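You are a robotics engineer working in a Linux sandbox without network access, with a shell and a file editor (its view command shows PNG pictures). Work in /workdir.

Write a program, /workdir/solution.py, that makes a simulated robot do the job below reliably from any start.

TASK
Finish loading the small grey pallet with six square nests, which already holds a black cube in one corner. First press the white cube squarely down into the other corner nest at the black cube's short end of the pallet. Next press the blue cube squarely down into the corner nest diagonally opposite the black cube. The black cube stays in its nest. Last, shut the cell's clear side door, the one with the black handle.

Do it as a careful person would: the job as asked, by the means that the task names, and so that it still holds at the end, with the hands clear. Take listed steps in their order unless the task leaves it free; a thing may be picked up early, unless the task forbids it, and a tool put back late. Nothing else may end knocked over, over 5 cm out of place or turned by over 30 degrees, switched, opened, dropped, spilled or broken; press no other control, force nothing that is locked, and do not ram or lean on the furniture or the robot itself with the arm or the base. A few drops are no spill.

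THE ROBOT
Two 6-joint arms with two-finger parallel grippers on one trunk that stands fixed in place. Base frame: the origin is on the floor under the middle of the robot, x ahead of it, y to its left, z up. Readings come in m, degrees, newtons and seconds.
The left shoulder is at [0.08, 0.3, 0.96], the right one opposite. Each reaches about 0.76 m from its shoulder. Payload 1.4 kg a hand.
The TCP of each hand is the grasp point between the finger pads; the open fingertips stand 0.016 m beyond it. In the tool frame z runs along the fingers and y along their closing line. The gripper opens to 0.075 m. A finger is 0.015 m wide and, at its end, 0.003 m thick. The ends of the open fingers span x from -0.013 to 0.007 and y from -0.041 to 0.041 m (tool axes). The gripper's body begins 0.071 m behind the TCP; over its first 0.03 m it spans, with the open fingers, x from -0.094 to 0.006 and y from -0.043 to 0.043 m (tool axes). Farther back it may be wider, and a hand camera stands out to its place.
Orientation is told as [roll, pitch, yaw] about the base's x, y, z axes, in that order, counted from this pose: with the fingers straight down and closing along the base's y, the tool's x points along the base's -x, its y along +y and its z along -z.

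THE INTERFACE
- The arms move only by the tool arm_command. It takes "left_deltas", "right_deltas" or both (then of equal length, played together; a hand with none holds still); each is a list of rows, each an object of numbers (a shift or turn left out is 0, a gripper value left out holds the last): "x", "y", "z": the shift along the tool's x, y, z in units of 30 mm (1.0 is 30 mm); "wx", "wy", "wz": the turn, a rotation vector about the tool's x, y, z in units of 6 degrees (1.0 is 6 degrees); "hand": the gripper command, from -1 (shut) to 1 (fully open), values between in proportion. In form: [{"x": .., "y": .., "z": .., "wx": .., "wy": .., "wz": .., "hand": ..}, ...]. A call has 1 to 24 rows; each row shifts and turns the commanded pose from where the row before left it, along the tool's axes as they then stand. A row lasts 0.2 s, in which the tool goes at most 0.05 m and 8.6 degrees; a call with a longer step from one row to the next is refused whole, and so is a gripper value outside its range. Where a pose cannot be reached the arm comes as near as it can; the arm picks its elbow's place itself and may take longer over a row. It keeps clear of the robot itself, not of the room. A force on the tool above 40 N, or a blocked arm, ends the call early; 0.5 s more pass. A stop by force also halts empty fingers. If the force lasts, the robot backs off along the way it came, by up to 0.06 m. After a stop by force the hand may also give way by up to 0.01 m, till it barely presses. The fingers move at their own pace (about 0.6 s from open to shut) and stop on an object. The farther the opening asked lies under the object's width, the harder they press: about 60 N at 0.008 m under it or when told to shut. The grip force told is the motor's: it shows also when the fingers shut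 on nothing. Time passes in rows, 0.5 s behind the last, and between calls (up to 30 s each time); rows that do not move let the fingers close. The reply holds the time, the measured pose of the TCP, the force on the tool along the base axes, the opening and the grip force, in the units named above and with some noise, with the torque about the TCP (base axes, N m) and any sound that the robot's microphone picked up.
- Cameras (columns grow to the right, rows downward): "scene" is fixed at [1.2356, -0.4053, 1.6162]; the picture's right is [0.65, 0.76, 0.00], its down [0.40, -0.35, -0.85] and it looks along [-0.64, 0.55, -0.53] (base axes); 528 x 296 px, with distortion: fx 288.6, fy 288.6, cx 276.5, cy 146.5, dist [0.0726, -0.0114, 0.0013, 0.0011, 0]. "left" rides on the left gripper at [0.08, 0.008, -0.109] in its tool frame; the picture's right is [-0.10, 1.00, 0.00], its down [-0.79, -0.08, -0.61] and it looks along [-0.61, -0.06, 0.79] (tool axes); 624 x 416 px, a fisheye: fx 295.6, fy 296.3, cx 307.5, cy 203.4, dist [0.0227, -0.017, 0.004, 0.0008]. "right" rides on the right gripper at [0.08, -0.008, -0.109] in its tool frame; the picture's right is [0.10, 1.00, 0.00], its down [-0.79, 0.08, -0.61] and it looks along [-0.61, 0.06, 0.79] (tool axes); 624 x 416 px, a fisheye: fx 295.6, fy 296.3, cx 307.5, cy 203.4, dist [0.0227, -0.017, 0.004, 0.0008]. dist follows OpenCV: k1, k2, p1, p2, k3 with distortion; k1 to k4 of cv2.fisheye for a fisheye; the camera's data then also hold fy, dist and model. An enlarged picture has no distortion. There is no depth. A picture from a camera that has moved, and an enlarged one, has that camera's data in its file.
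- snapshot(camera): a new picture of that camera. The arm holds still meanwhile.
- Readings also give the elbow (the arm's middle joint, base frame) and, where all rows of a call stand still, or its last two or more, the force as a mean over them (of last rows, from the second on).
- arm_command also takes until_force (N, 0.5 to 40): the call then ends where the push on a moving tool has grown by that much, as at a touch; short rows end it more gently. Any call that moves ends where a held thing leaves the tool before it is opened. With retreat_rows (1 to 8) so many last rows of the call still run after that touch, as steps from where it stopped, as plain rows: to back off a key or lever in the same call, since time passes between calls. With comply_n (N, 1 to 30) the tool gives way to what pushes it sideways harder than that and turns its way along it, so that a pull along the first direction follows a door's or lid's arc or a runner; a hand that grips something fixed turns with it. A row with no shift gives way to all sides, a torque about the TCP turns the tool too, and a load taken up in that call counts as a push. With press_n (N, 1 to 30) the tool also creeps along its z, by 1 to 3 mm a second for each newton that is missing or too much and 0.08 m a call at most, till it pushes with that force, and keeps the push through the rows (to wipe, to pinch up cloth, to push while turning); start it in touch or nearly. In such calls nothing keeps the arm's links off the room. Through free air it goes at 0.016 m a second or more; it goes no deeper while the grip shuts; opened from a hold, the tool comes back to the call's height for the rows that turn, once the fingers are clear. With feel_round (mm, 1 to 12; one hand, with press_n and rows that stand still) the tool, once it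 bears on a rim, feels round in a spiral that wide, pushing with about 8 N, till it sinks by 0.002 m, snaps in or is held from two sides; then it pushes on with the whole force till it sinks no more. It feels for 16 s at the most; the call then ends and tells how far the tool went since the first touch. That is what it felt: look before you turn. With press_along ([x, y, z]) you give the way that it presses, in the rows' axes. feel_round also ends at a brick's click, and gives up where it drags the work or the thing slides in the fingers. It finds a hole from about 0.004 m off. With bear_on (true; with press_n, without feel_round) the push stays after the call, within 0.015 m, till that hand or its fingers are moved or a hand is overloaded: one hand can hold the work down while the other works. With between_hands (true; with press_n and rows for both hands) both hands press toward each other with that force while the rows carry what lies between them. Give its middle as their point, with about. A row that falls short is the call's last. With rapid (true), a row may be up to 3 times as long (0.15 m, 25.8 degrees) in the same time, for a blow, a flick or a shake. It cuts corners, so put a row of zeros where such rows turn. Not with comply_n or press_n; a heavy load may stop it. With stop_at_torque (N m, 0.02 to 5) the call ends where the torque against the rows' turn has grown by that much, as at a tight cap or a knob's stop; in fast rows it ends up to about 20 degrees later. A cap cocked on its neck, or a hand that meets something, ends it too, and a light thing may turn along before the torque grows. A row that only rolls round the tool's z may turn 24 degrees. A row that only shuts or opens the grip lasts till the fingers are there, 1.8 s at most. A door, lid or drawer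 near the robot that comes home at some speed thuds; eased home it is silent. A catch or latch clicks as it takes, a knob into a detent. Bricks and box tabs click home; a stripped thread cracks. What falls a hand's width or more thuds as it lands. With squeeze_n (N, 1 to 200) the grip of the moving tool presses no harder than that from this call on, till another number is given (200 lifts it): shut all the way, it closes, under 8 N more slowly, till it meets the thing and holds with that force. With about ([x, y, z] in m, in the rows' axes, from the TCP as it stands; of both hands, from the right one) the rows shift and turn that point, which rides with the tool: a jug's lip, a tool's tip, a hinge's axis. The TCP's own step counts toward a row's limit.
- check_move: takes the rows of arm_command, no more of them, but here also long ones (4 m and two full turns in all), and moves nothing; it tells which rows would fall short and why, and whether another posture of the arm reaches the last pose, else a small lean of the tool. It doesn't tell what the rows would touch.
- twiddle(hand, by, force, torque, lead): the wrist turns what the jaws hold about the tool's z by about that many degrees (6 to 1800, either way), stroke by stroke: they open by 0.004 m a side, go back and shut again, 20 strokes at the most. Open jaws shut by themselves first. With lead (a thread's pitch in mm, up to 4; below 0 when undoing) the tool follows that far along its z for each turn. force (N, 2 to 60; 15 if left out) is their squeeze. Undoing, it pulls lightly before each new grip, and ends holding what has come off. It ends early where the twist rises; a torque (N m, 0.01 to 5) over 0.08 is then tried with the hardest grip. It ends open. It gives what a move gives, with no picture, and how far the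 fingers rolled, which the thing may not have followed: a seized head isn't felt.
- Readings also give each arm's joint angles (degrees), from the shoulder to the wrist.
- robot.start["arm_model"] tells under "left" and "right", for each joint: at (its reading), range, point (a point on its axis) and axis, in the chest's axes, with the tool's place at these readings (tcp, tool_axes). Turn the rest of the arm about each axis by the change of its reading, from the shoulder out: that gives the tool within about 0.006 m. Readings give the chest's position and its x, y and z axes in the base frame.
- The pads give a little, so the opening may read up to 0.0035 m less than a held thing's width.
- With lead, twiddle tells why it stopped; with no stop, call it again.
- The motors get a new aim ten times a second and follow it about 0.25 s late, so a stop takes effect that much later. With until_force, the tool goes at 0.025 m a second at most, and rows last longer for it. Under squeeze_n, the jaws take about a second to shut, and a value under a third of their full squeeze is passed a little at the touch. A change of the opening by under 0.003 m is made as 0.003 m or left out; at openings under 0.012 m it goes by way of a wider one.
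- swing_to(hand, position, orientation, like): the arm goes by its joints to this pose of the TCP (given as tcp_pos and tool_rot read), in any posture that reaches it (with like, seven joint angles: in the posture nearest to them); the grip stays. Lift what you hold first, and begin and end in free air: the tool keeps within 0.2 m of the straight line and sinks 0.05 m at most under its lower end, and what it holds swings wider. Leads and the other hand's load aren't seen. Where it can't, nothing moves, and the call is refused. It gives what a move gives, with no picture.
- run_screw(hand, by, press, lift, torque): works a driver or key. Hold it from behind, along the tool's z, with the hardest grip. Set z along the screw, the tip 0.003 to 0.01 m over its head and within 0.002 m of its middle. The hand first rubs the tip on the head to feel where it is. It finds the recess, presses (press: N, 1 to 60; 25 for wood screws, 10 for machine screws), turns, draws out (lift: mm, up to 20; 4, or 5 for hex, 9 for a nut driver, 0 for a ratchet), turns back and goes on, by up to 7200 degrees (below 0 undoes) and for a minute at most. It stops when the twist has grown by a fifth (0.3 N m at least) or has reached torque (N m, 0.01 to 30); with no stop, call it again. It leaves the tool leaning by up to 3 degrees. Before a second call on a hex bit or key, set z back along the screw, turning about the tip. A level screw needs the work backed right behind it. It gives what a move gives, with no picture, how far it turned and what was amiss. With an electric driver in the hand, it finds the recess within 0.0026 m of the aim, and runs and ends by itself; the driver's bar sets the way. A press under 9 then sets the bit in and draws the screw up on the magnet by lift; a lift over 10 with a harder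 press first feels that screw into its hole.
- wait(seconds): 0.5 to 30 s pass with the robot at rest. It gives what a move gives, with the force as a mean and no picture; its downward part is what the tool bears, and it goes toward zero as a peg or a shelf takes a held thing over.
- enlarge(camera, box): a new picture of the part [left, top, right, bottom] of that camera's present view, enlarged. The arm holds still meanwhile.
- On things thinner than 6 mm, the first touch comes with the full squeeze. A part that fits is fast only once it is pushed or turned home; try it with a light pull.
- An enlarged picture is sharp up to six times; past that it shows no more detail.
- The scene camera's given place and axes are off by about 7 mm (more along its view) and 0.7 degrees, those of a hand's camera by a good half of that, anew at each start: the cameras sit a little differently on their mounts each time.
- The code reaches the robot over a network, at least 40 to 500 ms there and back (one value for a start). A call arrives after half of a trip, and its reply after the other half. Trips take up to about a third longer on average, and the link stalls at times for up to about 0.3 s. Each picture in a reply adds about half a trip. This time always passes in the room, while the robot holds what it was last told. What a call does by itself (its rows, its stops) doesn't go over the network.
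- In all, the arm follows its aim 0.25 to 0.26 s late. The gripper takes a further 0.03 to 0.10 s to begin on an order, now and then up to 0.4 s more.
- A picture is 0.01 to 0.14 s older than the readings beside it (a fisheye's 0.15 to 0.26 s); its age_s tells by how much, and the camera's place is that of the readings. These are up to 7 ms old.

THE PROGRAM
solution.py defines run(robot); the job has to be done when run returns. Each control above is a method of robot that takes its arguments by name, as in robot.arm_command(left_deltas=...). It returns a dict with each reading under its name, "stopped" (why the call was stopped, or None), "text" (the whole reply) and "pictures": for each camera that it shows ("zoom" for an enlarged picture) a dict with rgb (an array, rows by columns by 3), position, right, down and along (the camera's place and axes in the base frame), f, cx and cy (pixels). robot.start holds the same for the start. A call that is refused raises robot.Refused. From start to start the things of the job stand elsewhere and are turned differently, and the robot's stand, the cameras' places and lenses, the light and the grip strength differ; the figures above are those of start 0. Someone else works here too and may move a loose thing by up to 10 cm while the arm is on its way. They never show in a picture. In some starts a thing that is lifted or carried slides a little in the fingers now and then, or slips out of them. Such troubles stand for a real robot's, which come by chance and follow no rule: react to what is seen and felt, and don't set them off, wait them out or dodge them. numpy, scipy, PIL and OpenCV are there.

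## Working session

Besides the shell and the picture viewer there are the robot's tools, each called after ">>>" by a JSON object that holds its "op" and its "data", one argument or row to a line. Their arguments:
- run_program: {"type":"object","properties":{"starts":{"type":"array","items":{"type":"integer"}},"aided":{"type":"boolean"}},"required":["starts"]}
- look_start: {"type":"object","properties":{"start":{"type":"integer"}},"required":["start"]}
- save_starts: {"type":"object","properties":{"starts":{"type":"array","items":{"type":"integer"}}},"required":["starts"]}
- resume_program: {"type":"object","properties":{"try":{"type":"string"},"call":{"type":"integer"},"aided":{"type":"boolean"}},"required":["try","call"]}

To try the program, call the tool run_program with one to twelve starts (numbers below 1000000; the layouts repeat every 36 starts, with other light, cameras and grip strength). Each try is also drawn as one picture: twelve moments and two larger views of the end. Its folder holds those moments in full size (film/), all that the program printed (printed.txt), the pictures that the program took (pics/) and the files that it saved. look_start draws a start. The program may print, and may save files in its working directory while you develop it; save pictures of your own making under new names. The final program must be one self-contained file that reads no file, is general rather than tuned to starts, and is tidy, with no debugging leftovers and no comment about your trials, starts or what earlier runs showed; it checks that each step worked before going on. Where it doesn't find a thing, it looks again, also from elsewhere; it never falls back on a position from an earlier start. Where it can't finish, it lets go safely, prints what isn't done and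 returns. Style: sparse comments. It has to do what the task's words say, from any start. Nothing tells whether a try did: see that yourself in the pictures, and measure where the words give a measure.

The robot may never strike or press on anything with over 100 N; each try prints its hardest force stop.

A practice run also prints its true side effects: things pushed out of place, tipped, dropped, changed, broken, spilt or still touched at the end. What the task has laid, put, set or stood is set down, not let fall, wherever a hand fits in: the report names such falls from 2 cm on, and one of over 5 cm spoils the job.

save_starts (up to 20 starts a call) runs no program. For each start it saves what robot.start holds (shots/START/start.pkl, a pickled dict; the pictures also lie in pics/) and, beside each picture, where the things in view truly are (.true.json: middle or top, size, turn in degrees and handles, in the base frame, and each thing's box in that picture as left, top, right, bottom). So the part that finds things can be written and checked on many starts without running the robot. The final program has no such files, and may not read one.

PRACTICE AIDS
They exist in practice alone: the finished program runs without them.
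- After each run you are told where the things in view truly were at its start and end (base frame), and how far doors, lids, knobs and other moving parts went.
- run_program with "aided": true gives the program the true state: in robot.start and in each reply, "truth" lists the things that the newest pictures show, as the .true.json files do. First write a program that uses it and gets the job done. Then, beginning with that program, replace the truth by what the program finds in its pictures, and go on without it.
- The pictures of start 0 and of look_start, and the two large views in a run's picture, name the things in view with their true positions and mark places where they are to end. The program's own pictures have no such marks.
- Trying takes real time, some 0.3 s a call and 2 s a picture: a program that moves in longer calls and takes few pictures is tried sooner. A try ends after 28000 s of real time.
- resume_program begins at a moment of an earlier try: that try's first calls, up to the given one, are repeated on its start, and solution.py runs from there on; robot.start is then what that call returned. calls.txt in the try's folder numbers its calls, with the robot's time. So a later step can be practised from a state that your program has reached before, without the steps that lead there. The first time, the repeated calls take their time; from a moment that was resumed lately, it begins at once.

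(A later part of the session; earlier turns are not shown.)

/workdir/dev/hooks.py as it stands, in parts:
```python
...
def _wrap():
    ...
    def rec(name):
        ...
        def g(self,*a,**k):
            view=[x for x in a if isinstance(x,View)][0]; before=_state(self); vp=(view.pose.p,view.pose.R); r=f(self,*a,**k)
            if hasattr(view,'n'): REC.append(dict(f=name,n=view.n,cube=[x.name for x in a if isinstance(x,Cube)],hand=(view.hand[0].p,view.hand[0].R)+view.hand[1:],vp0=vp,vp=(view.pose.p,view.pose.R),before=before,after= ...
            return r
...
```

```bash
cd /workdir && cat src/f_plan.py
```

```text
# ---------------------------------------------------------------- planning

@functools.lru_cache(maxsize=None)
def hand_spheres(opening):
    """Spheres (x, y, z, radius) that fill the hand, in the tool's axes."""
    spheres = []
    for z in (0.0155, 0.011, 0.006, 0, -0.006, -0.012, -0.02, -0.028, -0.037, -0.046, -0.055, -0.064):
        back, thickness = (np.interp(-z, -Fingers.sections[:, 0], Fingers.sections[:, i]) for i in (1, 2))
        across = np.linspace(back, Fingers.face, 3 + int(-back / 0.012))
        spheres += [(x, side * (opening / 2 + y), z, max(0.0, -0.06 * z))
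                    for x in across for y in (0, thickness) for side in (1, -1)]
    spheres += [(x, side * (opening / 2 + y), z, 0.009) for x, z in ((-0.09, -0.055), (-0.072, -0.046))
                for y in (0.008, 0.02) for side in (1, -1)]
    spheres += [(x, y, z, 0.018) for x in (-0.08, -0.056, -0.032, -0.008)
                for y in (-0.03, -0.01, 0.01, 0.03) for z in (-0.076, -0.094)]
    spheres += [(-0.044, 0, z, 0.045) for z in (-0.125, -0.15, -0.175)]
    spheres += [(x, 0, -0.112, 0.008) for x in (0.005, 0.02, 0.035, 0.05, 0.065)]
    return np.array(spheres)


def clearances(arm, q, opening, boxes, grip=None):
    """The distance from the arm, with the cube that it holds by this grip, to each box."""
    hand, spheres = arm.true(q), hand_spheres(round(opening, 3))
    elbow, wrist, neck = arm.links(q + arm.error[:6])[1:] + arm.error[6:]
    points = [hand(spheres[:, :3]), [hand(arm.mount.p)], np.linspace(elbow, wrist, 6), np.linspace(wrist, neck, 3)]
    radii = [spheres[:, 3], [0.0165], np.full(6, 0.05), np.full(3, 0.055)]
    if grip is not None:
        points.append((hand @ grip.inverse())(CUBE_SKIN))
        radii.append(np.zeros(len(CUBE_SKIN)))
    points, radii = np.vstack(points), np.concatenate(radii)
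    return np.array([(box.distance(points) - radii).min() for box in boxes])


def ease(arm, pose, opening, boxes, leeway=0.0):
    """From 0, barely possible, to 2, with room and reach to spare; below 0 if the hand can't be there."""
    q, above = arm.joints(pose), arm.joints(pose.shifted(0.02 * EZ))
    if q is None or above is None:
        return -9.0
    room = (clearances(arm, q, opening, boxes).min() - 0.0015 + leeway) / 0.005
    reach = (arm.spare_reach(above) - 0.005 + leeway) / 0.03
    if min(room, reach) < 0:
        return -9.0
    failures = sum(np.linalg.norm((pose.p - p.p)[:2]) < 0.015 and pose.apart(p)[1] < 8 for p in arm.mishaps)
    return (min(room, reach, 1) + (min(room, 1) + min(reach, 1)) / 2) * 0.4 ** failures


def stand_off(arm, grasp, opening, boxes):
    """A place above and behind a grasp from which to take a closer look."""
    back = -unit(grasp.R[:, 2] * LEVEL)
    poses = [arm.raised(grasp.shifted(0.028 * rot(EZ, veer) @ back), 0.045) for veer in (0, 30, -30, 60, -60)]
    return max(poses, key=lambda pose: min(clearances(arm, arm.needs(pose), opening, boxes).min(), 0.015))


def route(arm, goal, boxes, margin=0.009):
    """Poses that lead to the goal clear of the boxes, keeping a held cube as low as may be."""
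    start, opening, grip = arm.pose, arm.width, arm.load.grip if arm.load else None
    at_start = clearances(arm, arm.q, opening, boxes, grip)
    at_goal = clearances(arm, arm.needs(goal), opening, boxes, grip)

    def slack(poses):
        stops, worst = [arm.q] + [arm.joints(p) for p in poses], 1.0
        if any(q is None for q in stops):
            return -1.0
        for a, b in zip(stops, stops[1:]):
            distance, angle = arm.true(a).apart(arm.true(b))
            for q in np.linspace(a, b, 2 + int(distance / 0.008 + angle / 4))[1:]:
                gone, left = (0.15 * np.linalg.norm((arm.true(q).p - end.p)[:2]) for end in (start, goal))
                need = np.minimum(margin, np.minimum(at_start + gone, at_goal + left) - 0.001)
                worst = min(worst, (clearances(arm, q, opening, boxes, grip) - need).min())
                if worst < -0.004:
                    return worst
        return worst

    ways = itertools.product((0.048, 0.057, 0.072, 0.11, 0.17), (0, 0.03, 0.06, 0.11), (0, 0.03, 0.06, 0.11))
    best = -0.004, None
    for height, first, last in sorted(ways, key=lambda w: w[0] * (8 if grip else 1) + w[1] + w[2]):
        rise, fall = (max(0.0, float(TABLE + height - end.p[2])) for end in (start, goal))
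        poses = [arm.raised(start, rise)] * (rise > 0.002) + [arm.raised(start, rise, first)] * (first > 0)
        poses += [arm.raised(goal, fall, last)] * (last > 0) + [arm.raised(goal, fall)] * (fall > 0.002) + [goal]
        best = max(best, (slack(poses), poses), key=lambda b: b[0])
        if best[0] >= 0:
            break
    note('route', mm(best[0]), (height, first, last))  #dev
    if best[1] is None:
        raise Trouble('there is no free way for the %s arm' % arm.side)
    return best[1]


# grip and grasp are the hand's pose as seen from the cube: once it is held, and as it stands before
Plan = collections.namedtuple('Plan', 'merit arm grip target grasp opening', defaults=(None, None))
SET_FREE = 0.035
SKEWS = (0, -12, 12, -24, 24, -35, 35)
# for the right hand: how far short of the pallet, height over the shoulder, veer and lean
LOOKOUTS = ((0.13, 0.09, 8, 32), (0.13, 0.13, 25, 40), (0.15, 0.09, -15, 40), (0.2, 0.07, 5, 20), (0.16, 0.11, 12, 28))


def best_of(plans):
    return max(filter(None, plans), key=lambda plan: plan.merit, default=None)


def grips(loose=False):
    """Ways to hold a cube from its -x side, with their merit. Loose ones will only do to fetch it."""
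    for lean, past_middle in itertools.product((24, 30, 36, 41, 45, 48, 51, 53, 55, 57, 59),
                                               (0.007, 0.003, -0.001) + (-0.005,) * loose):
        tips = hand_axes(0, lean) @ [Fingers.face, 0, Fingers.tip]
        place = [past_middle - Fingers.tip * np.sin(np.radians(lean)), 0, -0.002 - tips[2]]
        yield -((lean - 41) / 22) ** 2 - 60 * (0.007 - past_middle), Pose(place, hand_axes(0, lean))


def with_grasp(plan, pose, boxes, skews=SKEWS):
    """The plan with the easiest way to get its grip on a cube at this pose; closing fingers turn a cube square."""
    arm, best = plan.arm, plan._replace(merit=-np.inf)
    outward, tips = heading(pose.p - arm.base), plan.grip([0, 0, Fingers.tip])[0]
    for skew, quarter in itertools.product(skews, range(0, 360, 90)):
        if abs(wrap(pose.yaw + quarter + skew - outward)) > 80:
            continue
        grasp = flat((0, 0, 0), quarter + skew) @ plan.grip
        width = (CUBE - 2 * BEVEL) * np.abs(grasp.R[:, 1]).sum() + 2 * BEVEL
        for spare, cost in ((0.021, 0), (0.011, 0.3), (0.006, 0.8)):
            merit = plan.merit - cost - abs(skew) * (0.02 + 3 * (0.007 - tips))
            if merit + 2 > best.merit:
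                there = ease(arm, pose @ grasp, width + spare, boxes)
                if there >= 0 and merit + there > best.merit:
                    best = plan._replace(merit=merit + there, grasp=grasp, opening=width + spare)
    return best


def takings(plans, pose, boxes, skews=SKEWS):
    """Those of the plans that can be begun on a cube at this pose, best first."""
    plans = [with_grasp(plan, pose, boxes, skews) for plan in plans]
    return sorted((plan for plan in plans if plan.grasp), key=lambda plan: -plan.merit)


def placings(arm, seat, boxes):
    """The ways to hold a cube in this seat, best first: from a long side, where no cube hides the nests."""
    plans = []
    for (merit, grip), quarter in itertools.product(grips(), (90, 270)):
        target = seat @ flat((0, 0, 0), quarter)
        there = ease(arm, target @ grip, SET_FREE, boxes)
        if there >= 0:
            plans.append(Plan(merit + there, arm, grip, target))
    return sorted(plans, key=lambda plan: -plan.merit)


def free_spots(world, cube):
    """Places on the bench where the cube can stand well apart from all else, nearest first."""
    boxes = [box for thing in world.known() if thing not in (cube, world.cell) for box in thing.boxes()]
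    spots = [world.cell.pose([x, y, CUBE / 2]) for x in np.arange(0.02, 0.45, 0.025) for y in np.arange(-0.23, -0.06, 0.025)]
    spots = [p for p in spots if min(box.distance(p) for box in boxes) > 0.04]
    return sorted(spots, key=lambda p: np.linalg.norm(p - cube.pose.p))


def resting_place(world, arm):
    """Where the held cube can be set down."""
    load, boxes = arm.load, world.boxes([arm.load.cube])
    places = (flat(spot, load.cube.pose.yaw) for spot in free_spots(world, load.cube))
    return next((place for place in places if ease(arm, place @ load.grip, 0.05, boxes) > 0.3), load.origin)


def plan_fetch(world, arms, cube, options):
    """A move of the cube to a place from which one of these placings can be made, or None."""
    boxes, plans = world.boxes([cube]), []
    takes = takings([Plan(merit, arm, grip, None) for arm in arms for merit, grip in grips(True)], cube.pose, boxes)
    for take in takes[:3]:
        yaw = heading((cube.pose @ take.grasp).R[:, 1]) - 90
        for spot, turned in itertools.product(free_spots(world, cube)[:60:2], (0, -15, 15, -30, 30, -45, 45)):
            target = flat(spot, yaw + turned)
            if ease(take.arm, target @ take.grip, take.opening, boxes) > 0.6:
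                cost = 3 + 3 * np.linalg.norm(spot - cube.pose.p) + abs(turned) / 150
                plans += [take._replace(merit=take.merit + onward.merit - cost, target=target)
                          for onward in takings(options[:2], target, boxes, (0,))]
        if plans:
            return best_of(plans)
    return None


def hook(pose, azimuth, lean, roll):
    """The hand's pose with the back of a shut finger on the far top edge of a cube at this pose."""
    axes, outward, overhang = hand_axes(azimuth, lean, roll), rot(EZ, azimuth)[:, 0], 0.007
    far = ((pose(CUBE_FOOT) - pose.p) @ outward).max() + overhang
    height = CUBE / 2 - overhang * np.tan(np.radians(80 - lean))
    tip = [-0.001, -0.0028 * np.sign(axes[2, 1]), Fingers.tip]
    return Pose(pose.p + far * outward + height * EZ - axes @ tip, axes)


def plan_rake(world, arm, cube, options):
    """A slide of the cube toward the arm, to a place from which one of these placings can be made, or None."""
    start, boxes, plans = cube.pose, world.boxes([cube]), []
    others = world.boxes([cube, world.cell]) + world.cell.screens()

    def room(pose):
        return min(box.distance(pose(CUBE_SKIN)).min() for box in others)

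    for veer in (0, -12, 12, -24, 24, -36, 36):
        azimuth = heading(start.p - arm.base) + veer
        hooks = [hook(start, azimuth, lean, roll) for lean in (56, 61, 65) for roll in (90, -90)]
        merits = [ease(arm, hand, 0, boxes) for hand in hooks]
        for way in np.arange(0.01, 0.09, 0.01):
            slide = -way * rot(EZ, azimuth)[:, 0]
            target = start.shifted(slide)
            merits = [m if m < 0 else min(m, ease(arm, hand.shifted(slide), 0, boxes)) for m, hand in zip(merits, hooks)]
            if max(merits) < 0 or room(target) < min(0.008, room(start)) or world.cell.margin(target.p) < 0.028:
                break
            grasp = start.inverse() @ hooks[int(np.argmax(merits))]
            cost = 0.4 + 5 * way + abs(veer) / 100 + 0.6 * (2 - max(merits))
            plans += [Plan(onward.merit - cost, arm, None, target, grasp, 0)
                      for onward in takings(options[:8], target, boxes, SKEWS[:3])[:1]]
    return best_of(plans)


def plan_draw(world, arm, cube):
    """Where to slide the pallet, by the cube held in it, if that makes this cube's nest much easier to reach."""
    now, plans = world.pallet.pose, []
    hand, handle = now.inverse() @ arm.pose, arm.load.cube
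    loose = [c.pose.p for c in world.cubes.values() if c.pose and c.name not in world.seated and c is not handle]

    def merit(pose):
        world.put_pallet(pose)
        boxes = world.boxes([cube, handle, world.pallet])
        options = placings(arm, world.seat(cube), boxes)
        there, room = ease(arm, pose @ hand, SET_FREE, boxes, 0.003), world.pallet.boxes()[0].distance
        clear = all(room(p) > 0.026 for p in loose)
        world.put_pallet(now)
        return options[0].merit + 0.2 * there if options and there >= 0 and clear else -9.0

    as_it_is = merit(now)
    if as_it_is > 1.3:
        return None
    for way, turned, veer in itertools.product((0.014, 0.022, 0.030, 0.036), (0, -10, 10, -20, 20), (0, -35, 35)):
        pose = flat(now.p + way * rot(EZ, heading(arm.base - now.p) + veer)[:, 0], now.yaw + turned)
        if all(np.linalg.norm(pose(Pallet.nests) - home(Pallet.nests), axis=1).max() < 0.042
               and pose.apart(home)[1] < 22 for home in world.homes):
            plans.append((merit(pose) - 10 * way - abs(turned) / 100, pose))
    best, pose = max(plans, key=lambda p: p[0], default=(-9, None))
    return pose if best > as_it_is + 0.2 else None


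def door_lookouts(world, arm):
    """Poses from which the hand's camera has both the pallet and the door's handle in view, best first."""
    view, found = arm.view_of(arm.robot.start['pictures'][arm.side]), []
    view.hidden = cv2.dilate(view.hidden, np.ones((31, 31), np.uint8))
    doors = [world.door] if world.door else [Door(world.cell, angle) for angle in range(4, 25, 4)]
    boxes = world.boxes() + [box for door in doors for box in door.boxes()]
    handle = np.vstack([door.bar(5) for door in doors])
    pallet = world.pallet.pose(Pallet.rims(1).point)
    for swing, reach, height, veer, lean in itertools.product((-45, -30, -15, 0, 15), (0.24, 0.31, 0.38), (0.12, 0.2),
                                                              (0, -20, -40, -60), (35, 45, 55, 65)):
        pose = Pose(arm.base + rot(EZ, swing) @ [reach, 0, height], hand_axes(swing + veer, lean))
        q, view.pose = arm.joints(pose), pose @ arm.eye
        if q is not None and np.all((q > arm.LOW + 8) & (q < arm.HIGH - 8)):
            shown = unhidden(view, pallet, doors + [world.cell], 35).mean() + unhidden(view, handle, [], 35).mean()
            steep = unit(view.pose.p - world.pallet.pose.p)[2]
            if shown > 1.2 and clearances(arm, q, OPEN, boxes).min() > 0.045:
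                found.append((3 * shown + steep - np.linalg.norm(view.pose.p - world.pallet.pose.p), pose))
    chosen = []
    for _, pose in sorted(found, key=lambda f: -f[0]):
        if len(chosen) < 5 and all(pose.apart(other)[0] > 0.06 for other in chosen):
            chosen.append(pose)
    return chosen


def plan_push(world, arm):
    """The hand's pose, as seen from the door, in which shut fingers can push it all the way."""
    fixed, plans = world.boxes([world.door]), []
    for y, z, azimuth, lean in itertools.product((-0.70, -0.66, -0.62), (0.11, 0.15, 0.19), (0, 15, 30), (65, 75, 85)):
        axes = hand_axes(azimuth, lean)
        push = Pose(np.array([-0.007, y, z]) - 0.016 * axes[:, 2], axes)
        doors = [Door(world.cell, angle) for angle in np.linspace(max(world.door.angle, 0) + 3, -2.5, 5)]
        worst = min(ease(arm, door.pose @ push.shifted(0.01 * way * EX), 0, fixed + door.boxes()[1:])
                    for door in doors for way in (-2, 0))
        plans.append((worst - azimuth / 100 - 3 * y - abs(lean - 80) / 100, worst, push))
    _, worst, push = max(plans, key=lambda p: p[0])
    if worst < 0:
        raise Trouble('the door is out of reach')
    return push
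```

```bash
cd /workdir && cat src/x_task.py
```

```text
# ---------------------------------------------------------------- the job

class Job:
    def __init__(self, robot):
        self.robot, self.world = robot, World(robot)
        self.right, self.left = Arm(robot, 'right'), Arm(robot, 'left')
        self.checked = self.shut = False

    def due(self):
        return [cube for cube in self.world.cubes.values() if cube.name not in self.world.seated]

    def move(self, arm, goal):
        boxes = self.world.boxes([arm.load.cube] if arm.load else [])
        arm.go(route(arm, goal, boxes), 0.015 if arm.load else 0.025)

    def unfold(self):
        """Raises both hands, first drawing them in from whatever may stand ahead."""
        for arm in (self.left, self.right):
            if not (arm.calibrate(self.robot.start['pictures'][arm.side]) or arm.calibrate(arm.picture())):
                print('The %s fingers are hard to see; the camera is taken to sit as told.' % arm.side)
            arm.go([Pose(arm.base + [0.21, 0, -0.03], hand_axes(0, 5)), arm.rest], 0.025)

    def park(self, arm):
        if arm.pose.apart(arm.rest)[0] > 0.03:
            self.move(arm, arm.rest)

    def survey(self, wanted):
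        """Looks from one place after another till the pallet, the cell and the wanted cubes are found."""
        world, arm = self.world, self.right
        self.park(self.left)
        for short, height, veer, lean in LOOKOUTS:
            if world.pallet.pose is None and not world.spot_pallet():
                way = rot(EZ, 3 * veer)[:2, 0] * 0.55
            else:
                way = (world.pallet.pose.p - arm.base)[:2]
            place = rot(EZ, heading(way)) @ [min(np.linalg.norm(way) - short, 0.46), 0, height]
            self.move(arm, arm.raised(Pose(arm.base + place, hand_axes(heading(way) + veer, lean)), 0))
            arm.open_to(OPEN)
            view, locked = world.look(arm)
            if not locked:
                world.spot_pallet()
            elif world.take_stock(view) and all(cube.pose is not None for cube in wanted):
                return
        raise Trouble('not all things can be found')

    def view_door(self):
        """Looks with the left hand, which learns its place from the bench and finds the door."""
        world, arm = self.world, self.left
        self.park(self.right)
        for lookout in door_lookouts(world, arm):
            self.move(arm, lookout)
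            arm.open_to(OPEN)
            view = arm.view_of(arm.picture())
            if world.lock(arm, view, [world.cell] + world.pallet_set()) and world.find_door(view):
                return
        raise Trouble('the door cannot be found')

    def reach_for(self, cube, plan):
        """Brings the fingers to their place at the cube. False if it turns out to stand otherwise than planned."""
        world, arm, planned, seated = self.world, plan.arm, cube.pose, cube.name in self.world.seated
        self.park(self.left if arm is self.right else self.right)
        arm.open_to(plan.opening)
        self.move(arm, stand_off(arm, cube.pose @ plan.grasp, plan.opening, world.boxes([cube])))
        sinks = 0
        for attempt in range(15):
            world.measure(arm, cube, closely=attempt == 1)
            grasp, boxes = cube.pose @ plan.grasp, world.boxes([cube])
            distance, angle = cube.pose.apart(planned)
            if (distance > 0.02 or angle > 12 or seated != (cube.name in world.seated)
                    or ease(arm, grasp, plan.opening, boxes, leeway=0.002) < 0):
                return False
            room = clearances(arm, arm.needs(grasp), plan.opening, boxes + cube.boxes() * bool(plan.grip)).min()
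            miss = arm.pose.p - grasp.p
            note('take miss', mm(miss), 'room', mm(room), deg(arm.pose.R @ grasp.R.T), 'trim', arm.trim.round(2), 'e', arm.q[2].round())  #dev
            allowed = 0.0045 if sinks else np.clip(0.5 * room, 0.001, 0.0025) + 0.0002 * attempt
            astray = np.linalg.norm(miss[:2]) > allowed or miss[2] < -0.0035 or (sinks == 3 and miss[2] > 0.002)
            if astray or not attempt:
                arm.land(grasp.shifted(0.017 * EZ), gain=0.5 if attempt else 0.8)
                sinks = 0
            elif miss[2] > 0.002:
                arm.sink(miss[2])
                sinks += 1
            else:
                return True
        raise Trouble('the hand does not get to the %s cube' % cube.name)

    def rake(self, cube, plan):
        """Slides the cube nearer with a shut finger laid over its far edge."""
        arm, slide = plan.arm, plan.target.p - cube.pose.p
        if not self.reach_for(cube, plan):
            return
        start, hand = cube.pose, cube.pose @ plan.grasp
        arm.go([hand.shifted(share * slide) for share in np.linspace(0.1, 1, 7)], 0.004, 3 * unit(slide) - 5 * EZ)
        cube.pose = start.shifted(slide)
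        arm.go([arm.raised(arm.pose, 0.025), arm.raised(arm.pose, 0.04, 0.02)], 0.01)
        self.world.measure(arm, cube, closely=False)
        note('raked', mm(cube.pose.p - start.p - slide), wrap(cube.pose.yaw - start.yaw, 90))  #dev
        if cube.pose.apart(start)[0] < 0.4 * np.linalg.norm(slide):
            raise Trouble('the %s cube does not slide' % cube.name)

    def take(self, cube, plan):
        arm = plan.arm
        if not self.reach_for(cube, plan):
            return False
        arm.grip(0)
        note('width', mm(arm.width))  #dev
        arm.load = Load(cube, arm)
        self.world.seated.discard(cube.name)
        self.checked = False
        arm.check_load()
        if arm.width > CUBE + 0.002:
            raise Trouble('the %s cube sits askew in the fingers' % cube.name)
        return True

    def release(self, arm, opening):
        arm.bear(np.zeros(3))
        arm.load = None
        arm.grip(opening)
        arm.go([arm.raised(arm.pose, 0.02), arm.raised(arm.pose, 0.04, 0.02)], 0.01)

    def set_down(self, arm, place):
        """Stands the held cube on the bench."""
        load = arm.load
        self.move(arm, arm.raised(place @ load.grip, 0.015))
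        self.world.look(arm)
        arm.check_load()
        arm.land(arm.raised(place @ load.grip, 0.007))
        arm.sink(arm.pose.p[2] - (place @ load.grip).p[2] + 0.003)
        load.cube.pose = place
        self.release(arm, arm.width + 0.02)

    def insert(self, arm, plan):
        """Lowers the held cube into its nest and presses it home."""
        world, cube = self.world, arm.load.cube
        facing = world.seat(cube).inverse() @ plan.target

        def hand_at_seat():
            return world.seat(cube) @ facing @ arm.load.grip

        def miss(closely=False):
            """Where the cube's lower corners stand from their places, along the nest's axes."""
            if not (world.measure_load(arm, closely) or world.measure_load(arm)):
                raise Trouble('the pallet is not seen from above the nest')
            corners = (world.seat(cube) @ facing).inverse()(cube.pose(CUBE_FOOT)) - CUBE_FOOT
            note('miss', mm(corners.mean(axis=0)), mm(np.abs(corners[:, :2]).max()), 'grip', mm(arm.load.grip.p), 'F', arm.force, 'trim', arm.trim.round(2), 'drift', mm(drift), 'e', arm.q[2].round())  #dev
            return corners

        def within(corners, aside, height=1.0):
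            return np.abs(corners[:, :2]).max() < aside and corners[:, 2].mean() < height

        world.measure_load(arm, closely=True)
        landings, drift = 0, np.zeros(3)
        for attempt in range(22):
            if ease(arm, hand_at_seat(), SET_FREE, world.boxes([cube]), leeway=0.003) < 0:
                raise Trouble('the %s cube cannot be seated as it is held' % cube.name)
            if not attempt or np.linalg.norm((hand_at_seat().p - arm.pose.p)[:2]) > 0.03:
                self.move(arm, arm.raised(hand_at_seat(), 0.028))
                miss(closely=True)
                landings = 0
                continue
            hover = (world.seat(cube) @ facing).R @ (0.0115 * EZ - drift)
            arm.land(hand_at_seat().shifted(hover), gain=0.5 if landings else 0.8)
            corners = above = miss()
            landings += 1
            if not within(above + drift, 0.0008 + 0.00005 * landings):
                continue
            for _ in range(3):
                arm.sink(max(corners[:, 2].mean() - 0.002, 0))
                corners = miss()
                if within(corners, 0.004, 0.0045) or not within(corners, 0.0013):
                    break
            if within(corners, 0.004, 0.0045) and self.draw_pallet(arm):
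                corners = miss()
            if within(corners, 0.004, 0.0045):
                arm.sink(max(corners[:, 2].mean(), 0) + 0.001)
                return self.press(arm)
            drift = (drift + np.clip((corners - above).mean(axis=0), -0.002, 0.002) * LEVEL) / 2
        raise Trouble('the %s cube does not go into its nest' % cube.name)

    def press(self, arm):
        """Presses the held cube down on its nest's floor, lets go of it and sees whether it is home."""
        cube = arm.load.cube
        for force in (4, 8):
            arm.bear(-force * EZ)
        note('press', arm.force)  #dev
        cube.pose = self.world.seat(cube)
        self.release(arm, SET_FREE)
        self.world.measure(arm, cube, closely=True)

    def draw_pallet(self, arm):
        """Slides the pallet a little nearer, by the cube held in it, if the next nest is hard to reach."""
        world = self.world
        due = [cube for cube in self.due() if cube is not arm.load.cube]
        goal = plan_draw(world, arm, due[0]) if due else None
        if goal is None:
            return False
        target = goal @ world.pallet.pose.inverse() @ arm.load.cube.pose
        slack = 4 * np.sign(round(wrap(goal.yaw - world.pallet.pose.yaw)))
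        note('draw', mm(goal.p - world.pallet.pose.p), wrap(goal.yaw - world.pallet.pose.yaw))  #dev
        arm.go([target @ flat((0, 0, 0), slack) @ arm.load.grip, target @ arm.load.grip], 0.003)
        world.put_pallet(goal)
        arm.load.follow(arm)
        world.follow_pallet(arm.view_of(arm.picture()))
        return True

    def bring_nest_in_reach(self, cube):
        world, arm = self.world, self.right
        for handle in world.pallet_set()[:0:-1]:
            boxes = world.boxes([handle])
            plan = best_of(takings(placings(arm, world.seat(handle), boxes), handle.pose, boxes, (0,)))
            if plan and not self.take(handle, plan):
                return
            if plan:
                drawn = self.draw_pallet(arm)
                self.press(arm)
                if drawn:
                    return
        raise Trouble('the nest for the %s cube is out of reach' % cube.name)

    def load(self, cube):
        """Takes the next step toward seating the cube."""
        world = self.world
        if cube.pose is None:
            return self.survey([cube])
        options = placings(self.right, world.seat(cube), world.boxes([cube, world.pallet]))
        if not options:
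            return self.bring_nest_in_reach(cube)
        loose = not world.on_pallet(cube)
        plan = direct = best_of(takings(options, cube.pose, world.boxes([cube]), SKEWS if loose else (0,)))
        if loose and (plan is None or plan.merit < options[0].merit + 1.1):
            plan = best_of([plan, plan_rake(world, self.right, cube, options)])
        if plan is None or plan.merit < min(options[0].merit, 1.5):
            plan = best_of([plan, plan_fetch(world, [self.right, self.left], cube, options)])
        note('== plan', cube.name, round(float(options[0].merit), 1), 'direct' if plan is direct else 'fetch' if plan.grip else 'rake', plan and (plan.arm.side, round(float(plan.merit), 1), round(np.degrees(np.arccos(-plan.grasp.R[2, 2]))), plan.grip and (round(plan.grip([0, 0, .0158])[0] * 1e3), round(wrap(heading(plan.grasp.R[:, 1]), 90)), round(plan.opening * 1e3))))  #dev
        if plan is None:
            raise Trouble('there is no way to take the %s cube' % cube.name)
        if plan is direct:
            if self.take(cube, plan):
                self.insert(plan.arm, plan)
        elif plan.grip is None:
            self.rake(cube, plan)
        elif plan.arm is self.left and world.door is None:
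            self.view_door()
        elif self.take(cube, plan):
            self.set_down(plan.arm, plan.target)
            world.measure(plan.arm, cube, closely=False)

    def shut_door(self):
        """Eases the door home with the left hand's shut fingers, and looks whether it stays shut."""
        world, arm = self.world, self.left
        self.view_door()
        push, start, inward = plan_push(world, arm), world.door.angle, world.cell.pose.R[:, 0]

        def at(angle, gap=0.0):
            return Door(world.cell, angle).pose @ push.shifted(-gap * EX)

        arm.grip(0)
        self.move(arm, at(start, 0.05))
        arm.go([at(start, 0.01)] + [at(angle) for angle in np.arange(start, 3, -4)], 0.008)
        for angle in np.arange(min(start, 2), -5, -0.5):
            arm.go([at(angle)], 0.004)
            behind = (at(angle).p - arm.pose.p) @ inward
            note('push', angle, mm(behind), arm.force)  #dev
            if behind > (0.006 if arm.clicked else 0.016):
                break
        arm.go([arm.pose.shifted(-0.06 * inward)], 0.01)
        world.door = Door(world.cell, 0)
        self.view_door()
        if world.door.angle > 1.5 or behind < 0.006:
            raise Trouble('the door is not shut')
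        self.shut = True

    def free(self, arm):
        """Lifts a hand after a mishap and sets down what it still holds."""
        world = self.world
        arm.mishaps.append(arm.pose)
        arm.go([arm.raised(arm.pose, 0.018 * (arm.pose.p[2] < TABLE + 0.045))], 0.008)
        arm.regain_aim()
        if arm.load and arm.holds():
            if not world.look(arm)[1]:
                world.spot_pallet()
            self.set_down(arm, resting_place(world, arm))
        arm.load = None

    def recover(self):
        for arm in (self.right, self.left):
            self.free(arm)
        for cube in self.due():
            cube.pose = None

    def step(self):
        if self.due():
            self.load(self.due()[0])
        elif not self.checked:
            self.survey(list(self.world.cubes.values()))
            self.checked = True
        else:
            self.shut_door()

    def work(self):
        setbacks, upset = 0, False
        self.unfold()
        for _ in range(50):
            try:
                if upset:
                    self.recover()
                    upset = False
                self.step()
            except (Trouble, self.robot.Refused) as trouble:
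                print('Setback:', trouble)
                note('TROUBLE', trouble)  #dev
                setbacks, upset = setbacks + 1, True
            if self.shut or setbacks > 7:
                return

    def let_go(self, arm):
        """Lowers a held cube onto whatever lies under it and opens the fingers."""
        arm.load.follow(arm)
        for _ in range(int((arm.load.cube.pose.p[2] - TABLE - CUBE / 2) / 0.006) + 1):
            arm.sink(0.006)
        self.release(arm, arm.width + 0.012)

    def finish(self):
        """Leaves the hands empty and clear."""
        for arm, action in itertools.product((self.right, self.left), (self.free, self.let_go, self.park)):
            try:
                if arm.load or action == self.park:
                    action(arm)
            except (Trouble, self.robot.Refused) as trouble:
                print('Setback:', trouble)

    def undone(self):
        cubes = ['the %s cube is not seen in its nest' % cube.name for cube in self.due()]
        return cubes + ['the door is not shut'] * (not self.shut)


def run(robot):
    job = Job(robot)
    try:
        job.work()
    except (Trouble, robot.Refused) as trouble:
        print('Setback:', trouble)
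    job.finish()
    print('Not done: ' + '; '.join(job.undone()) if job.undone() else 'Done.')
```

```bash
cd /workdir && sed -i 's/if not isinstance(x,(View,Cube,Arm))\]/if not isinstance(x,(View,Cube,Arm,list))]/' dev/hooks.py && grep -n "args=" dev/hooks.py | cut -c1-80 && ls runs | tail -12 && cat dev/s.py && cat runs/031*_6/notes.txt 2>/dev/null | head -80
```

```text
39:            if hasattr(view,'n'): REC.append(dict(f=name,n=view.n,cube=[x.nam
030_start244
030_start246
030_start250
030_start263
031_start15
031_start21
031_start23
031_start32
031_start35
031_start4
031_start5
031_start6
import sys,re,glob
for run in sorted(sum([glob.glob('/workdir/runs/%s*'%a) for a in sys.argv[1:]],[])):
    out=[]; locks=[]
    for l in open(run+'/notes.txt'):
        l=re.sub(r'\s+',' ',l.strip()).replace('[ ','['); f=lambda: re.findall(r'-?\d+\.?\d*',l)
        if l.startswith('lock'): locks.append(float(f()[0]))
        if l.startswith('== plan'): out.append('\n  '+re.sub(r"array|[\(\)' ]|== plan|,None|right,",'',l.replace(', None','')))
        elif l.startswith('take miss'): v=list(map(float,f()[:3])); out.append(' %.0f/%.0f'%((v[0]**2+v[1]**2)**.5,v[2]) if v[2]<33 else ''); e=f()[-1]
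        elif l.startswith('width'): out.append(' e%s w%s |'%(e,f()[0]))
        elif l.startswith('miss'): out.append(' %s/%.0f'%(f()[3],float(f()[2]))); e=f()[-1]
        elif l.startswith('press'): out.append(' e'+e)
        elif l.startswith('raked'): out.append(' e%s raked(%s)'%(e,','.join(x[:4] for x in f())))
        elif l.startswith('draw'): out.append(' DRAW')
        elif l.startswith('follow'): out.append(' follow(%s)'%','.join(x[:5] for x in f()))
        elif l.startswith('bores') and (float(f()[0])<.7 or max(abs(float(x)) for x in f()[1:])>.45): out.append(' b')
        elif l.startswith('seat'): out.append(' S'+l[l.index('['):l.index(']')+1].replace(' ',','))
        elif l.startswith('TROUBLE'): out.append('\n  !!'+l[8:90]+' ')
        elif l.startswith('door'): out.append(' door(%s,%s)'%(f()[2][:4],f()[3][:5]))
        elif l.startswith('push'): push=' push%s/%s'%tuple(f()[:2]); out[-1:]=[push] if out[-1].startswith(' push') else [out[-1],push]
        elif 'heard' in l: out.append('<'+l[l.index('heard')+7:][:25].strip("']")+'>')
        elif l.startswith('calibrate') and float(f()[0])<.8: out.append(l)
        elif 'Error' in l: out.append(l[:150])
    print(run.split('/')[-1],'locks',len(locks),sorted(locks)[:4],''.join(out))
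```

```bash
cd /workdir && python3 dev/s.py 031_start6 031_start15; sed -n 1,75p runs/031_start6/notes.txt | cut -c1-200
```

```text
031_start15 locks 38 [0.47, 0.71, 0.73, 0.83] 
  white2.0directright,4.0,41,7,0,46 2/16 2/1 e75.0 w23.9 | b 0.4/26 1.8/12 1.4/8 0.8/12 0.7/3 e74.0 S[-0.4,0.1,0.4]
  !!injected pallet 
  blue1.8directright,3.7,53,7,0,46 follow(0.50,1.,-5.9,0.7,-0.35) 5/18 4/14 2/19 3/2 e59.0 w23.9 | 2.5/26 1.9/12 0.3/11 1.0/3 e65.0
  blue2.0directright,3.1,53,7,24,53 0/19 1/-1 e63.0 w23.9 | b
  !!the blue cube is not seen in the fingers 
  blue2.0directright,3.6,51,7,12,50 4/18 2/16 2/0 e63.0 w24.3 | b 0.6/28 2.9/7 1.0/14 0.4/12 0.7/1 e75.0 S[0.2,-1.1,0.1] door(1.0,11.88)<click> push-0.5/6.5 door(1.0,0.203)
031_start6 locks 23 [0.12, 0.78, 0.82, 0.85] 
  white2.0directright,4.0,41,7,0,46 2/16 2/-0 e83.0 w24.1 | b
  !!injected carry  follow(0.17,4.9,1.4,0.2,-0.50) 51.4/25 0.5/26 1.1/11 1.1/11 0.5/10 0.3/3 e77.0 S[0.5,-1.1,0.5]
  blue2.0directright,3.5,55,7,0,46 3/13 1/21 2/-2 e58.0 w24.1 |
  !!the blue cube cannot be seated as it is held 
  blue2.0directright,3.1,53,7,-12,50 3/16 2/-0 e53.0 w24.2 | b 2.7/26 0.9/12 0.9/10 0.8/2 e77.0 S[-0.5,-0.6,-0.,] door(1.0,11.92)<click> push-1.5/6.5 door(1.0,0.100)
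calibrate left 0.9625 [-2.5  4.9  5.1] [0.1 0.1 0. ] [0.4 0.4 0.4 0.2 0.5 1.  1.  0.9 0.9 0.4 0.3]
calibrate right 0.8625 [-4.2 -0.7 11.4] [0.1 0.  0. ] [0.4 0.4 0.4 0.4 0.4 0.5 0.8 0.8 0.9 0.8 0.6]
  [3] snapshot scene
  [4] enlarge scene
search pallet [0.91 0.63 0.57 0.59 0.49 0.54 0.5  0.43] [604.6 -81.  883.2] 135.305
route 147.2 (0.048, 0, 0)
  [6] snapshot right
  lock 0.82 d [-2.8 10.8  3.5] [-2.3 -0.7  3.3] spread 12.0 4
    colour black [0.59 0.6  0.6 ]
    colour black [0.32 0.32 0.33]
    colour black [0.87 0.87 0.87]
    colour black [0.95 0.96 0.96]
black [0.   0.77 0.   0.  ]
cell [0.   0.91 0.49 0.9  0.9  0.91 0.9  0.9  0.9 ] [575.8  89.6 880. ] -44.4209
    colour white [1.   0.96 0.97]
  fit white 0.81 [-0.5  0.1  0.1] [ 0.  -0.   1.6]
    colour white [1.   0.96 0.97]
    colour white [0.9  0.92 0.92]
  fit white 0.34 [-0.8 -0.1 -0.2] [-0.   0.2 -4. ]
    colour white [0.9  0.92 0.92]
    colour white [0.92 0.93 0.93]
  fit white 0.28 [-0.2 -0.2 -0. ] [-0.1  0.2 -3.9]
    colour white [0.92 0.93 0.93]
    colour white [0.85 0.87 0.88]
  fit white 0.30 [-1.3  0.1 -0.1] [ 0.   0.  -0.4]
    colour white [0.85 0.87 0.88]
    colour white [0.87 0.89 0.89]
  fit white 0.21 [-0.7 -0.1 -0.1] [ 0.4 -0.6 -1.2]
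    colour white [0.87 0.89 0.89]
    colour white [0.87 0.89 0.89]
  fit white 0.37 [-1.1 -0.8 -0.1] [ 2.9 -3.1 -2.4]
    colour white [0.87 0.89 0.89]
    colour white [0.83 0.85 0.86]
  fit white 0.33 [0.9 1.1 0.2] [-0.1  1.3 -3.5]
    colour white [0.83 0.85 0.86]
    colour white [0.86 0.88 0.89]
  fit white 0.19 [-1.4 -0.3 -0.1] [-1.6 -2.   0.5]
    colour white [0.86 0.88 0.89]
    colour white [0.8  0.82 0.81]
  fit white 0.29 [-1.5  0.4 -0.1] [ 0.6 -0.6 -1.7]
    colour white [0.8  0.82 0.81]
    colour white [0.9  0.91 0.91]
  fit white 0.19 [-0.4 -0.2 -0.1] [ 0.3 -0.2 -0.6]
    colour white [0.9  0.91 0.91]
    colour white [0.67 0.68 0.68]
  fit white 0.54 [-0.1  1.9  0.3] [ 0.4  6.6 -0.6]
    colour white [0.62 0.64 0.63]
    colour white [0.86 0.88 0.89]
  fit white 0.23 [-1.3  0.9 -0.1] [-0.3 -0.2  2.5]
    colour white [0.86 0.88 0.89]
    colour white [0.89 0.91 0.92]
  fit white 0.26 [-1.2  1.2 -0.1] [-0.2  0.   2.5]
    colour white [0.89 0.91 0.92]
    colour white [0.85 0.86 0.86]
  fit white 0.16 [-1.1  1.1 -0.1] [ 0.1 -0.5  0.2]
    colour white [0.85 0.86 0.86]
    colour white [0.87 0.89 0.9 ]
  fit white 0.24 [-0.2 -0.7 -0. ] [ 0.8  1.1 -2.1]
    colour white [0.87 0.89 0.9 ]
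    colour white [0.89 0.91 0.91]
  fit white 0.23 [-1.7  0.2 -0.2] [ 1.6 -1.3 -1.4]
    colour white [0.89 0.91 0.91]
    colour white [0.79 0.81 0.82]
  fit white 0.35 [1.3 0.4 0.3] [-2.   0.9  2.9]
    colour white [0.79 0.81 0.82]
    colour white [0.76 0.77 0.77]
  fit white 0.19 [-0.3  0.8 -0. ] [-0.9  0.9  1.2]
    colour white [0.76 0.77 0.77]
    colour white [0.83 0.84 0.85]
  fit white 0.21 [-0.5  0.1 -0.1] [-0.   0.8 -0.2]
    colour white [0.83 0.84 0.85]
    colour white [0.88 0.89 0.89]
  fit white 0.30 [-2.9 -0.6 -0.4] [-2.4 -0.1  1. ]
    colour white [0.88 0.89 0.89]
    colour white [0.65 0.66 0.66]
```

```bash
cd /workdir && grep -v "colour\|  fit .* 0\.[0-4]" runs/031_start6/notes.txt | sed -n '/== plan blue/,/TROUBLE/p' | head -50 | cut -c1-200; echo ------; grep -v "colour\|  fit .* 0\.[0-4]" runs/031_start15/notes.txt | sed -n '/injected/,/not seen in/p' | cut -c1-200
```

```text
== plan blue 2.0 direct ('right', 3.5, 55, (7, 0, 46))
route 16.7 (0.048, 0, 0)
  [42] snapshot right
  lock 0.89 d [-0.5  0.4  0.2] [ 0.3 -0.1  0. ] spread 5.0 0.6
take miss [-29.3  -9.1  42.2] room 10.3 [ 0.3  0.2 -1.2] trim [-0.05  0.22 -0.68  0.31 -0.27 -0.21] e 65.0
  [44] snapshot right
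  fit blue 0.74 [-1.8  1.6  0.6] [-0.   0.  -0.8]
  [45] enlarge right
take miss [ 2.6 -1.1 13.3] room 10.3 [-0.   0.2  0.7] trim [-0.03  0.11 -0.74  0.31 -0.36 -0.12] e 53.0
  [47] snapshot right
take miss [-0.3 -1.4 21.1] room 10.3 [-0.1 -0.3  0.7] trim [ 0.01  0.1  -0.39  0.1  -0.3  -0.13] e 55.0
  [49] snapshot right
take miss [-1.7 -1.1 -2.5] room 10.3 [-0.   0.2  1. ] trim [ 0.01  0.1  -0.39  0.1  -0.3  -0.13] e 58.0
width 24.1
  [51] snapshot right
  bores 1.00 [0.  0.  0.3]
  [52] enlarge right
  fit blue 0.87 [-0.8 -0.1  0.6] [-0.  -0.  -0.1]
TROUBLE the blue cube cannot be seated as it is held
== plan blue 2.0 direct ('right', 3.1, 53, (7, -12, 50))
route 26.8 (0.048, 0, 0)
  [70] snapshot right
  fit blue 0.93 [ 2.6 -3.2  0.8] [ 0.  -0.1  0.7]
take miss [-31.4  -0.6  46.7] room 10.2 [-0.1 -0.3 -0.6] trim [-0.05  0.18 -0.52  0.12 -0.16 -0.16] e 63.0
  [72] snapshot right
  [73] enlarge right
take miss [ 1.2 -2.3 15.5] room 10.2 [-0.1 -0.  -1.9] trim [-0.09  0.37 -0.86  0.3  -0.11 -0.08] e 50.0
  [75] snapshot right
take miss [ 0.8 -2.  -0.2] room 10.2 [-0.1  0.1 -2.6] trim [-0.09  0.37 -0.86  0.3  -0.11 -0.08] e 53.0
width 24.2
  [77] snapshot right
  bores 1.00 [-0.1  0.5  0.2]
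  [78] enlarge right
  fit blue 0.73 [-0.6  0.8  0.5] [-0.  -0.  -0.1]
route 8.6 (0.048, 0, 0)
  [80] snapshot right
  lock 0.87 d [ 1.7 -1.8 -0.2] [-0.3  0.2 -0.2] spread 4.0 0.6
  bores 1.00 [ 0.2 -0.1 -0.3]
  [81] enlarge right
miss [-2.6 -1.  26. ] 2.7 grip [-3.3 -0.7 12.2] F [ 2.9  0.6 -0.5] trim [-0.09  0.37 -0.86  0.3  -0.11 -0.08] drift [0. 0. 0.] e 74.0
  [83] snapshot right
  lock 0.86 d [ 0.  -0.1  0.7] [-0.  0.  0.] spread 2.3 0.4
  bores 1.00 [ 0.1 -0.1 -0.3]
miss [ 0.8 -0.2 11.7] 0.9 grip [-3.3 -0.7 12.2] F [-0.5 -0.3  0.7] trim [-0.08  0.2  -0.67  0.4  -0.09 -0.36] drift [0. 0. 0.] e 76.0
  [85] snapshot right
  lock 0.91 d [ 0.2 -0.1  0.1] [-0.  0. -0.] spread 2.2 0.4
  bores 1.00 [ 0.1 -0.1 -0.3]
miss [-0.9  0.8 10.4] 0.9 grip [-3.3 -0.7 12.2] F [ 0.3 -1.9  1.5] trim [-0.08  0.19 -0.66  0.25 -0.11 -0.37] drift [0. 0. 0.] e 76.0
  [87] snapshot right
  lock 0.90 d [-0.   0.1 -0.1] [-0.  0.  0.] spread 2.3 0.4
------
TROUBLE injected pallet
== plan blue 1.8 direct ('right', 3.7, 53, (7, 0, 46))
route 8.0 (0.048, 0, 0)
  [39] snapshot right
  lock 0.47 d [-0.7  5.8 -0.8] [0.1 0.1 0.2] spread 4.0 0.6
follow pallet 0.50 [ 1.  -5.9  0.7] -0.3534
search pallet [0.84 0.7  0.99 0.54 0.3  0.32 0.3  0.15] [608.8 -85.4 880.8] 134.4891
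  lock 0.99 d [ 0.2 -0.  -0.9] [0.1 0.  0. ] spread 4.0 0.6
  fit blue 1.00 [ 0.7 -6.8 -0.2] [ 0.  -0.  -0.8]
take miss [-24.6  19.5  41.6] room 10.3 [-0.1  0.   1.2] trim [-0.09 -0.15 -0.08  0.03 -0.15 -0.08] e 63.0
  [41] snapshot right
  fit blue 1.00 [-0.7  2.4 -0.4] [-0.  -0.  -0.4]
  [42] enlarge right
  fit blue 0.96 [-1.6  0.6  0.6] [-0.   0.  -0.7]
take miss [ 2.9 -3.8 17.5] room 10.3 [ 0.1 -0.2  1. ] trim [ 0.06 -0.19  0.12 -0.03 -0.23 -0.17] e 57.0
  [44] snapshot right
take miss [-3.2  1.6 14.4] room 10.3 [-0.2  0.4 -0.1] trim [-0.01 -0.16 -0.16  0.02 -0.19 -0.13] e 57.0
  [46] snapshot right
take miss [ 0.6  2.2 19.4] room 10.3 [-0.  -0.4 -0.4] trim [-0.08 -0.13 -0.07  0.1  -0.14 -0.14] e 56.0
  [48] snapshot right
take miss [1.2 2.2 1.5] room 10.3 [-0.  -0.5 -0.2] trim [-0.08 -0.13 -0.07  0.1  -0.14 -0.14] e 59.0
width 23.9
  [50] snapshot right
  bores 1.00 [0.1 0.1 0.3]
  [51] enlarge right
route 7.1 (0.048, 0, 0)
  [53] snapshot right
  lock 0.90 d [ 0.3 -2.5 -0.3] [ 0.2  0.2 -0.2] spread 3.0 0.5
  bores 1.00 [ 0.1 -0.1 -0.2]
  [54] enlarge right
miss [-1.8 -2.4 25.5] 2.5 grip [-5.4 -0.4 10.7] F [ 1.5  0.2 -0.7] trim [-0.08 -0.13 -0.07  0.1  -0.14 -0.14] drift [0. 0. 0.] e 60.0
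  [56] snapshot right
  lock 0.93 d [ 1.2 -2.3  0.6] [ 0.  -0.  -0.1] spread 2.3 0.4
  bores 1.00 [ 0.2 -0.2 -0.2]
miss [-1.7 -1.9 12.2] 1.9 grip [-5.4 -0.4 10.7] F [-0.1 -0.6  1.5] trim [-0.04 -0.13  0.13 -0.29 -0.23 -0.11] drift [0. 0. 0.] e 63.0
  [58] snapshot right
  lock 0.96 d [-0.  -0.4  0.1] [-0.1  0.  -0.1] spread 2.2 0.4
  bores 1.00 [ 0.2 -0.2 -0.1]
miss [ 0.2 -0.2 10.7] 0.3 grip [-5.4 -0.4 10.7] F [-2.3 -0.5 -0.1] trim [-0.09 -0.27  0.37 -0.44 -0.12 -0.08] drift [0. 0. 0.] e 64.0
  [60] snapshot right
  lock 0.88 d [-0.2 -0.1  0.2] [ 0.  -0.  -0.1] spread 2.3 0.4
  bores 1.00 [ 0.2 -0.2 -0.2]
miss [-0.9  0.4  3.1] 1.0 grip [-5.4 -0.4 10.7] F [ 2.  -0.3  3.1] trim [-0.09 -0.27  0.37 -0.44 -0.12 -0.08] drift [0. 0. 0.] e 65.0
press [-1.2  0.   6.4]
  [67] snapshot right
  lock 0.86 d [ 1.1 -1.4 -0.5] [-0.1  0.   0.2] spread 2.6 0.4
  [68] enlarge right
== plan blue 2.0 direct ('right', 3.1, 53, (7, 24, 53))
route 8.0 (0.048, 0, 0)
  [71] snapshot right
  lock 0.92 d [-0.5  2.1 -0.1] [-0.3  0.   0.2] spread 2.5 0.5
  fit blue 0.88 [ 0.5 -0.2 -0. ] [-0.  -0.   0.9]
take miss [-27.2  13.6  45.1] room 6.1 [-0.5 -0.1 -0.5] trim [-0.09 -0.27  0.37 -0.44 -0.12 -0.08] e 64.0
  [73] snapshot right
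  lock 0.97 d [ 0.9 -0.4  0.1] [ 0.1  0.  -0.1] spread 2.6 0.4
  [74] enlarge right
take miss [ 0.4  0.1 18.9] room 6.4 [ 0.2 -0.5  0.3] trim [-0.09  0.15 -0.22  0.18 -0.15 -0.03] e 60.0
  [76] snapshot right
  lock 0.97 d [ 0.2  0.1 -0.1] [-0.   0.1 -0. ] spread 2.4 0.4
take miss [ 0.3  0.9 -0.8] room 6.6 [ 0.2 -0.3  0.1] trim [-0.09  0.15 -0.22  0.18 -0.15 -0.03] e 63.0
width 23.9
  [78] snapshot right
  lock 0.97 d [-0.3  0.2  0.3] [ 0. -0. -0.] spread 2.2 0.4
  bores 0.22 [ 0.   0.1 -0. ]
  [79] enlarge right
TROUBLE the blue cube is not seen in the fingers
```

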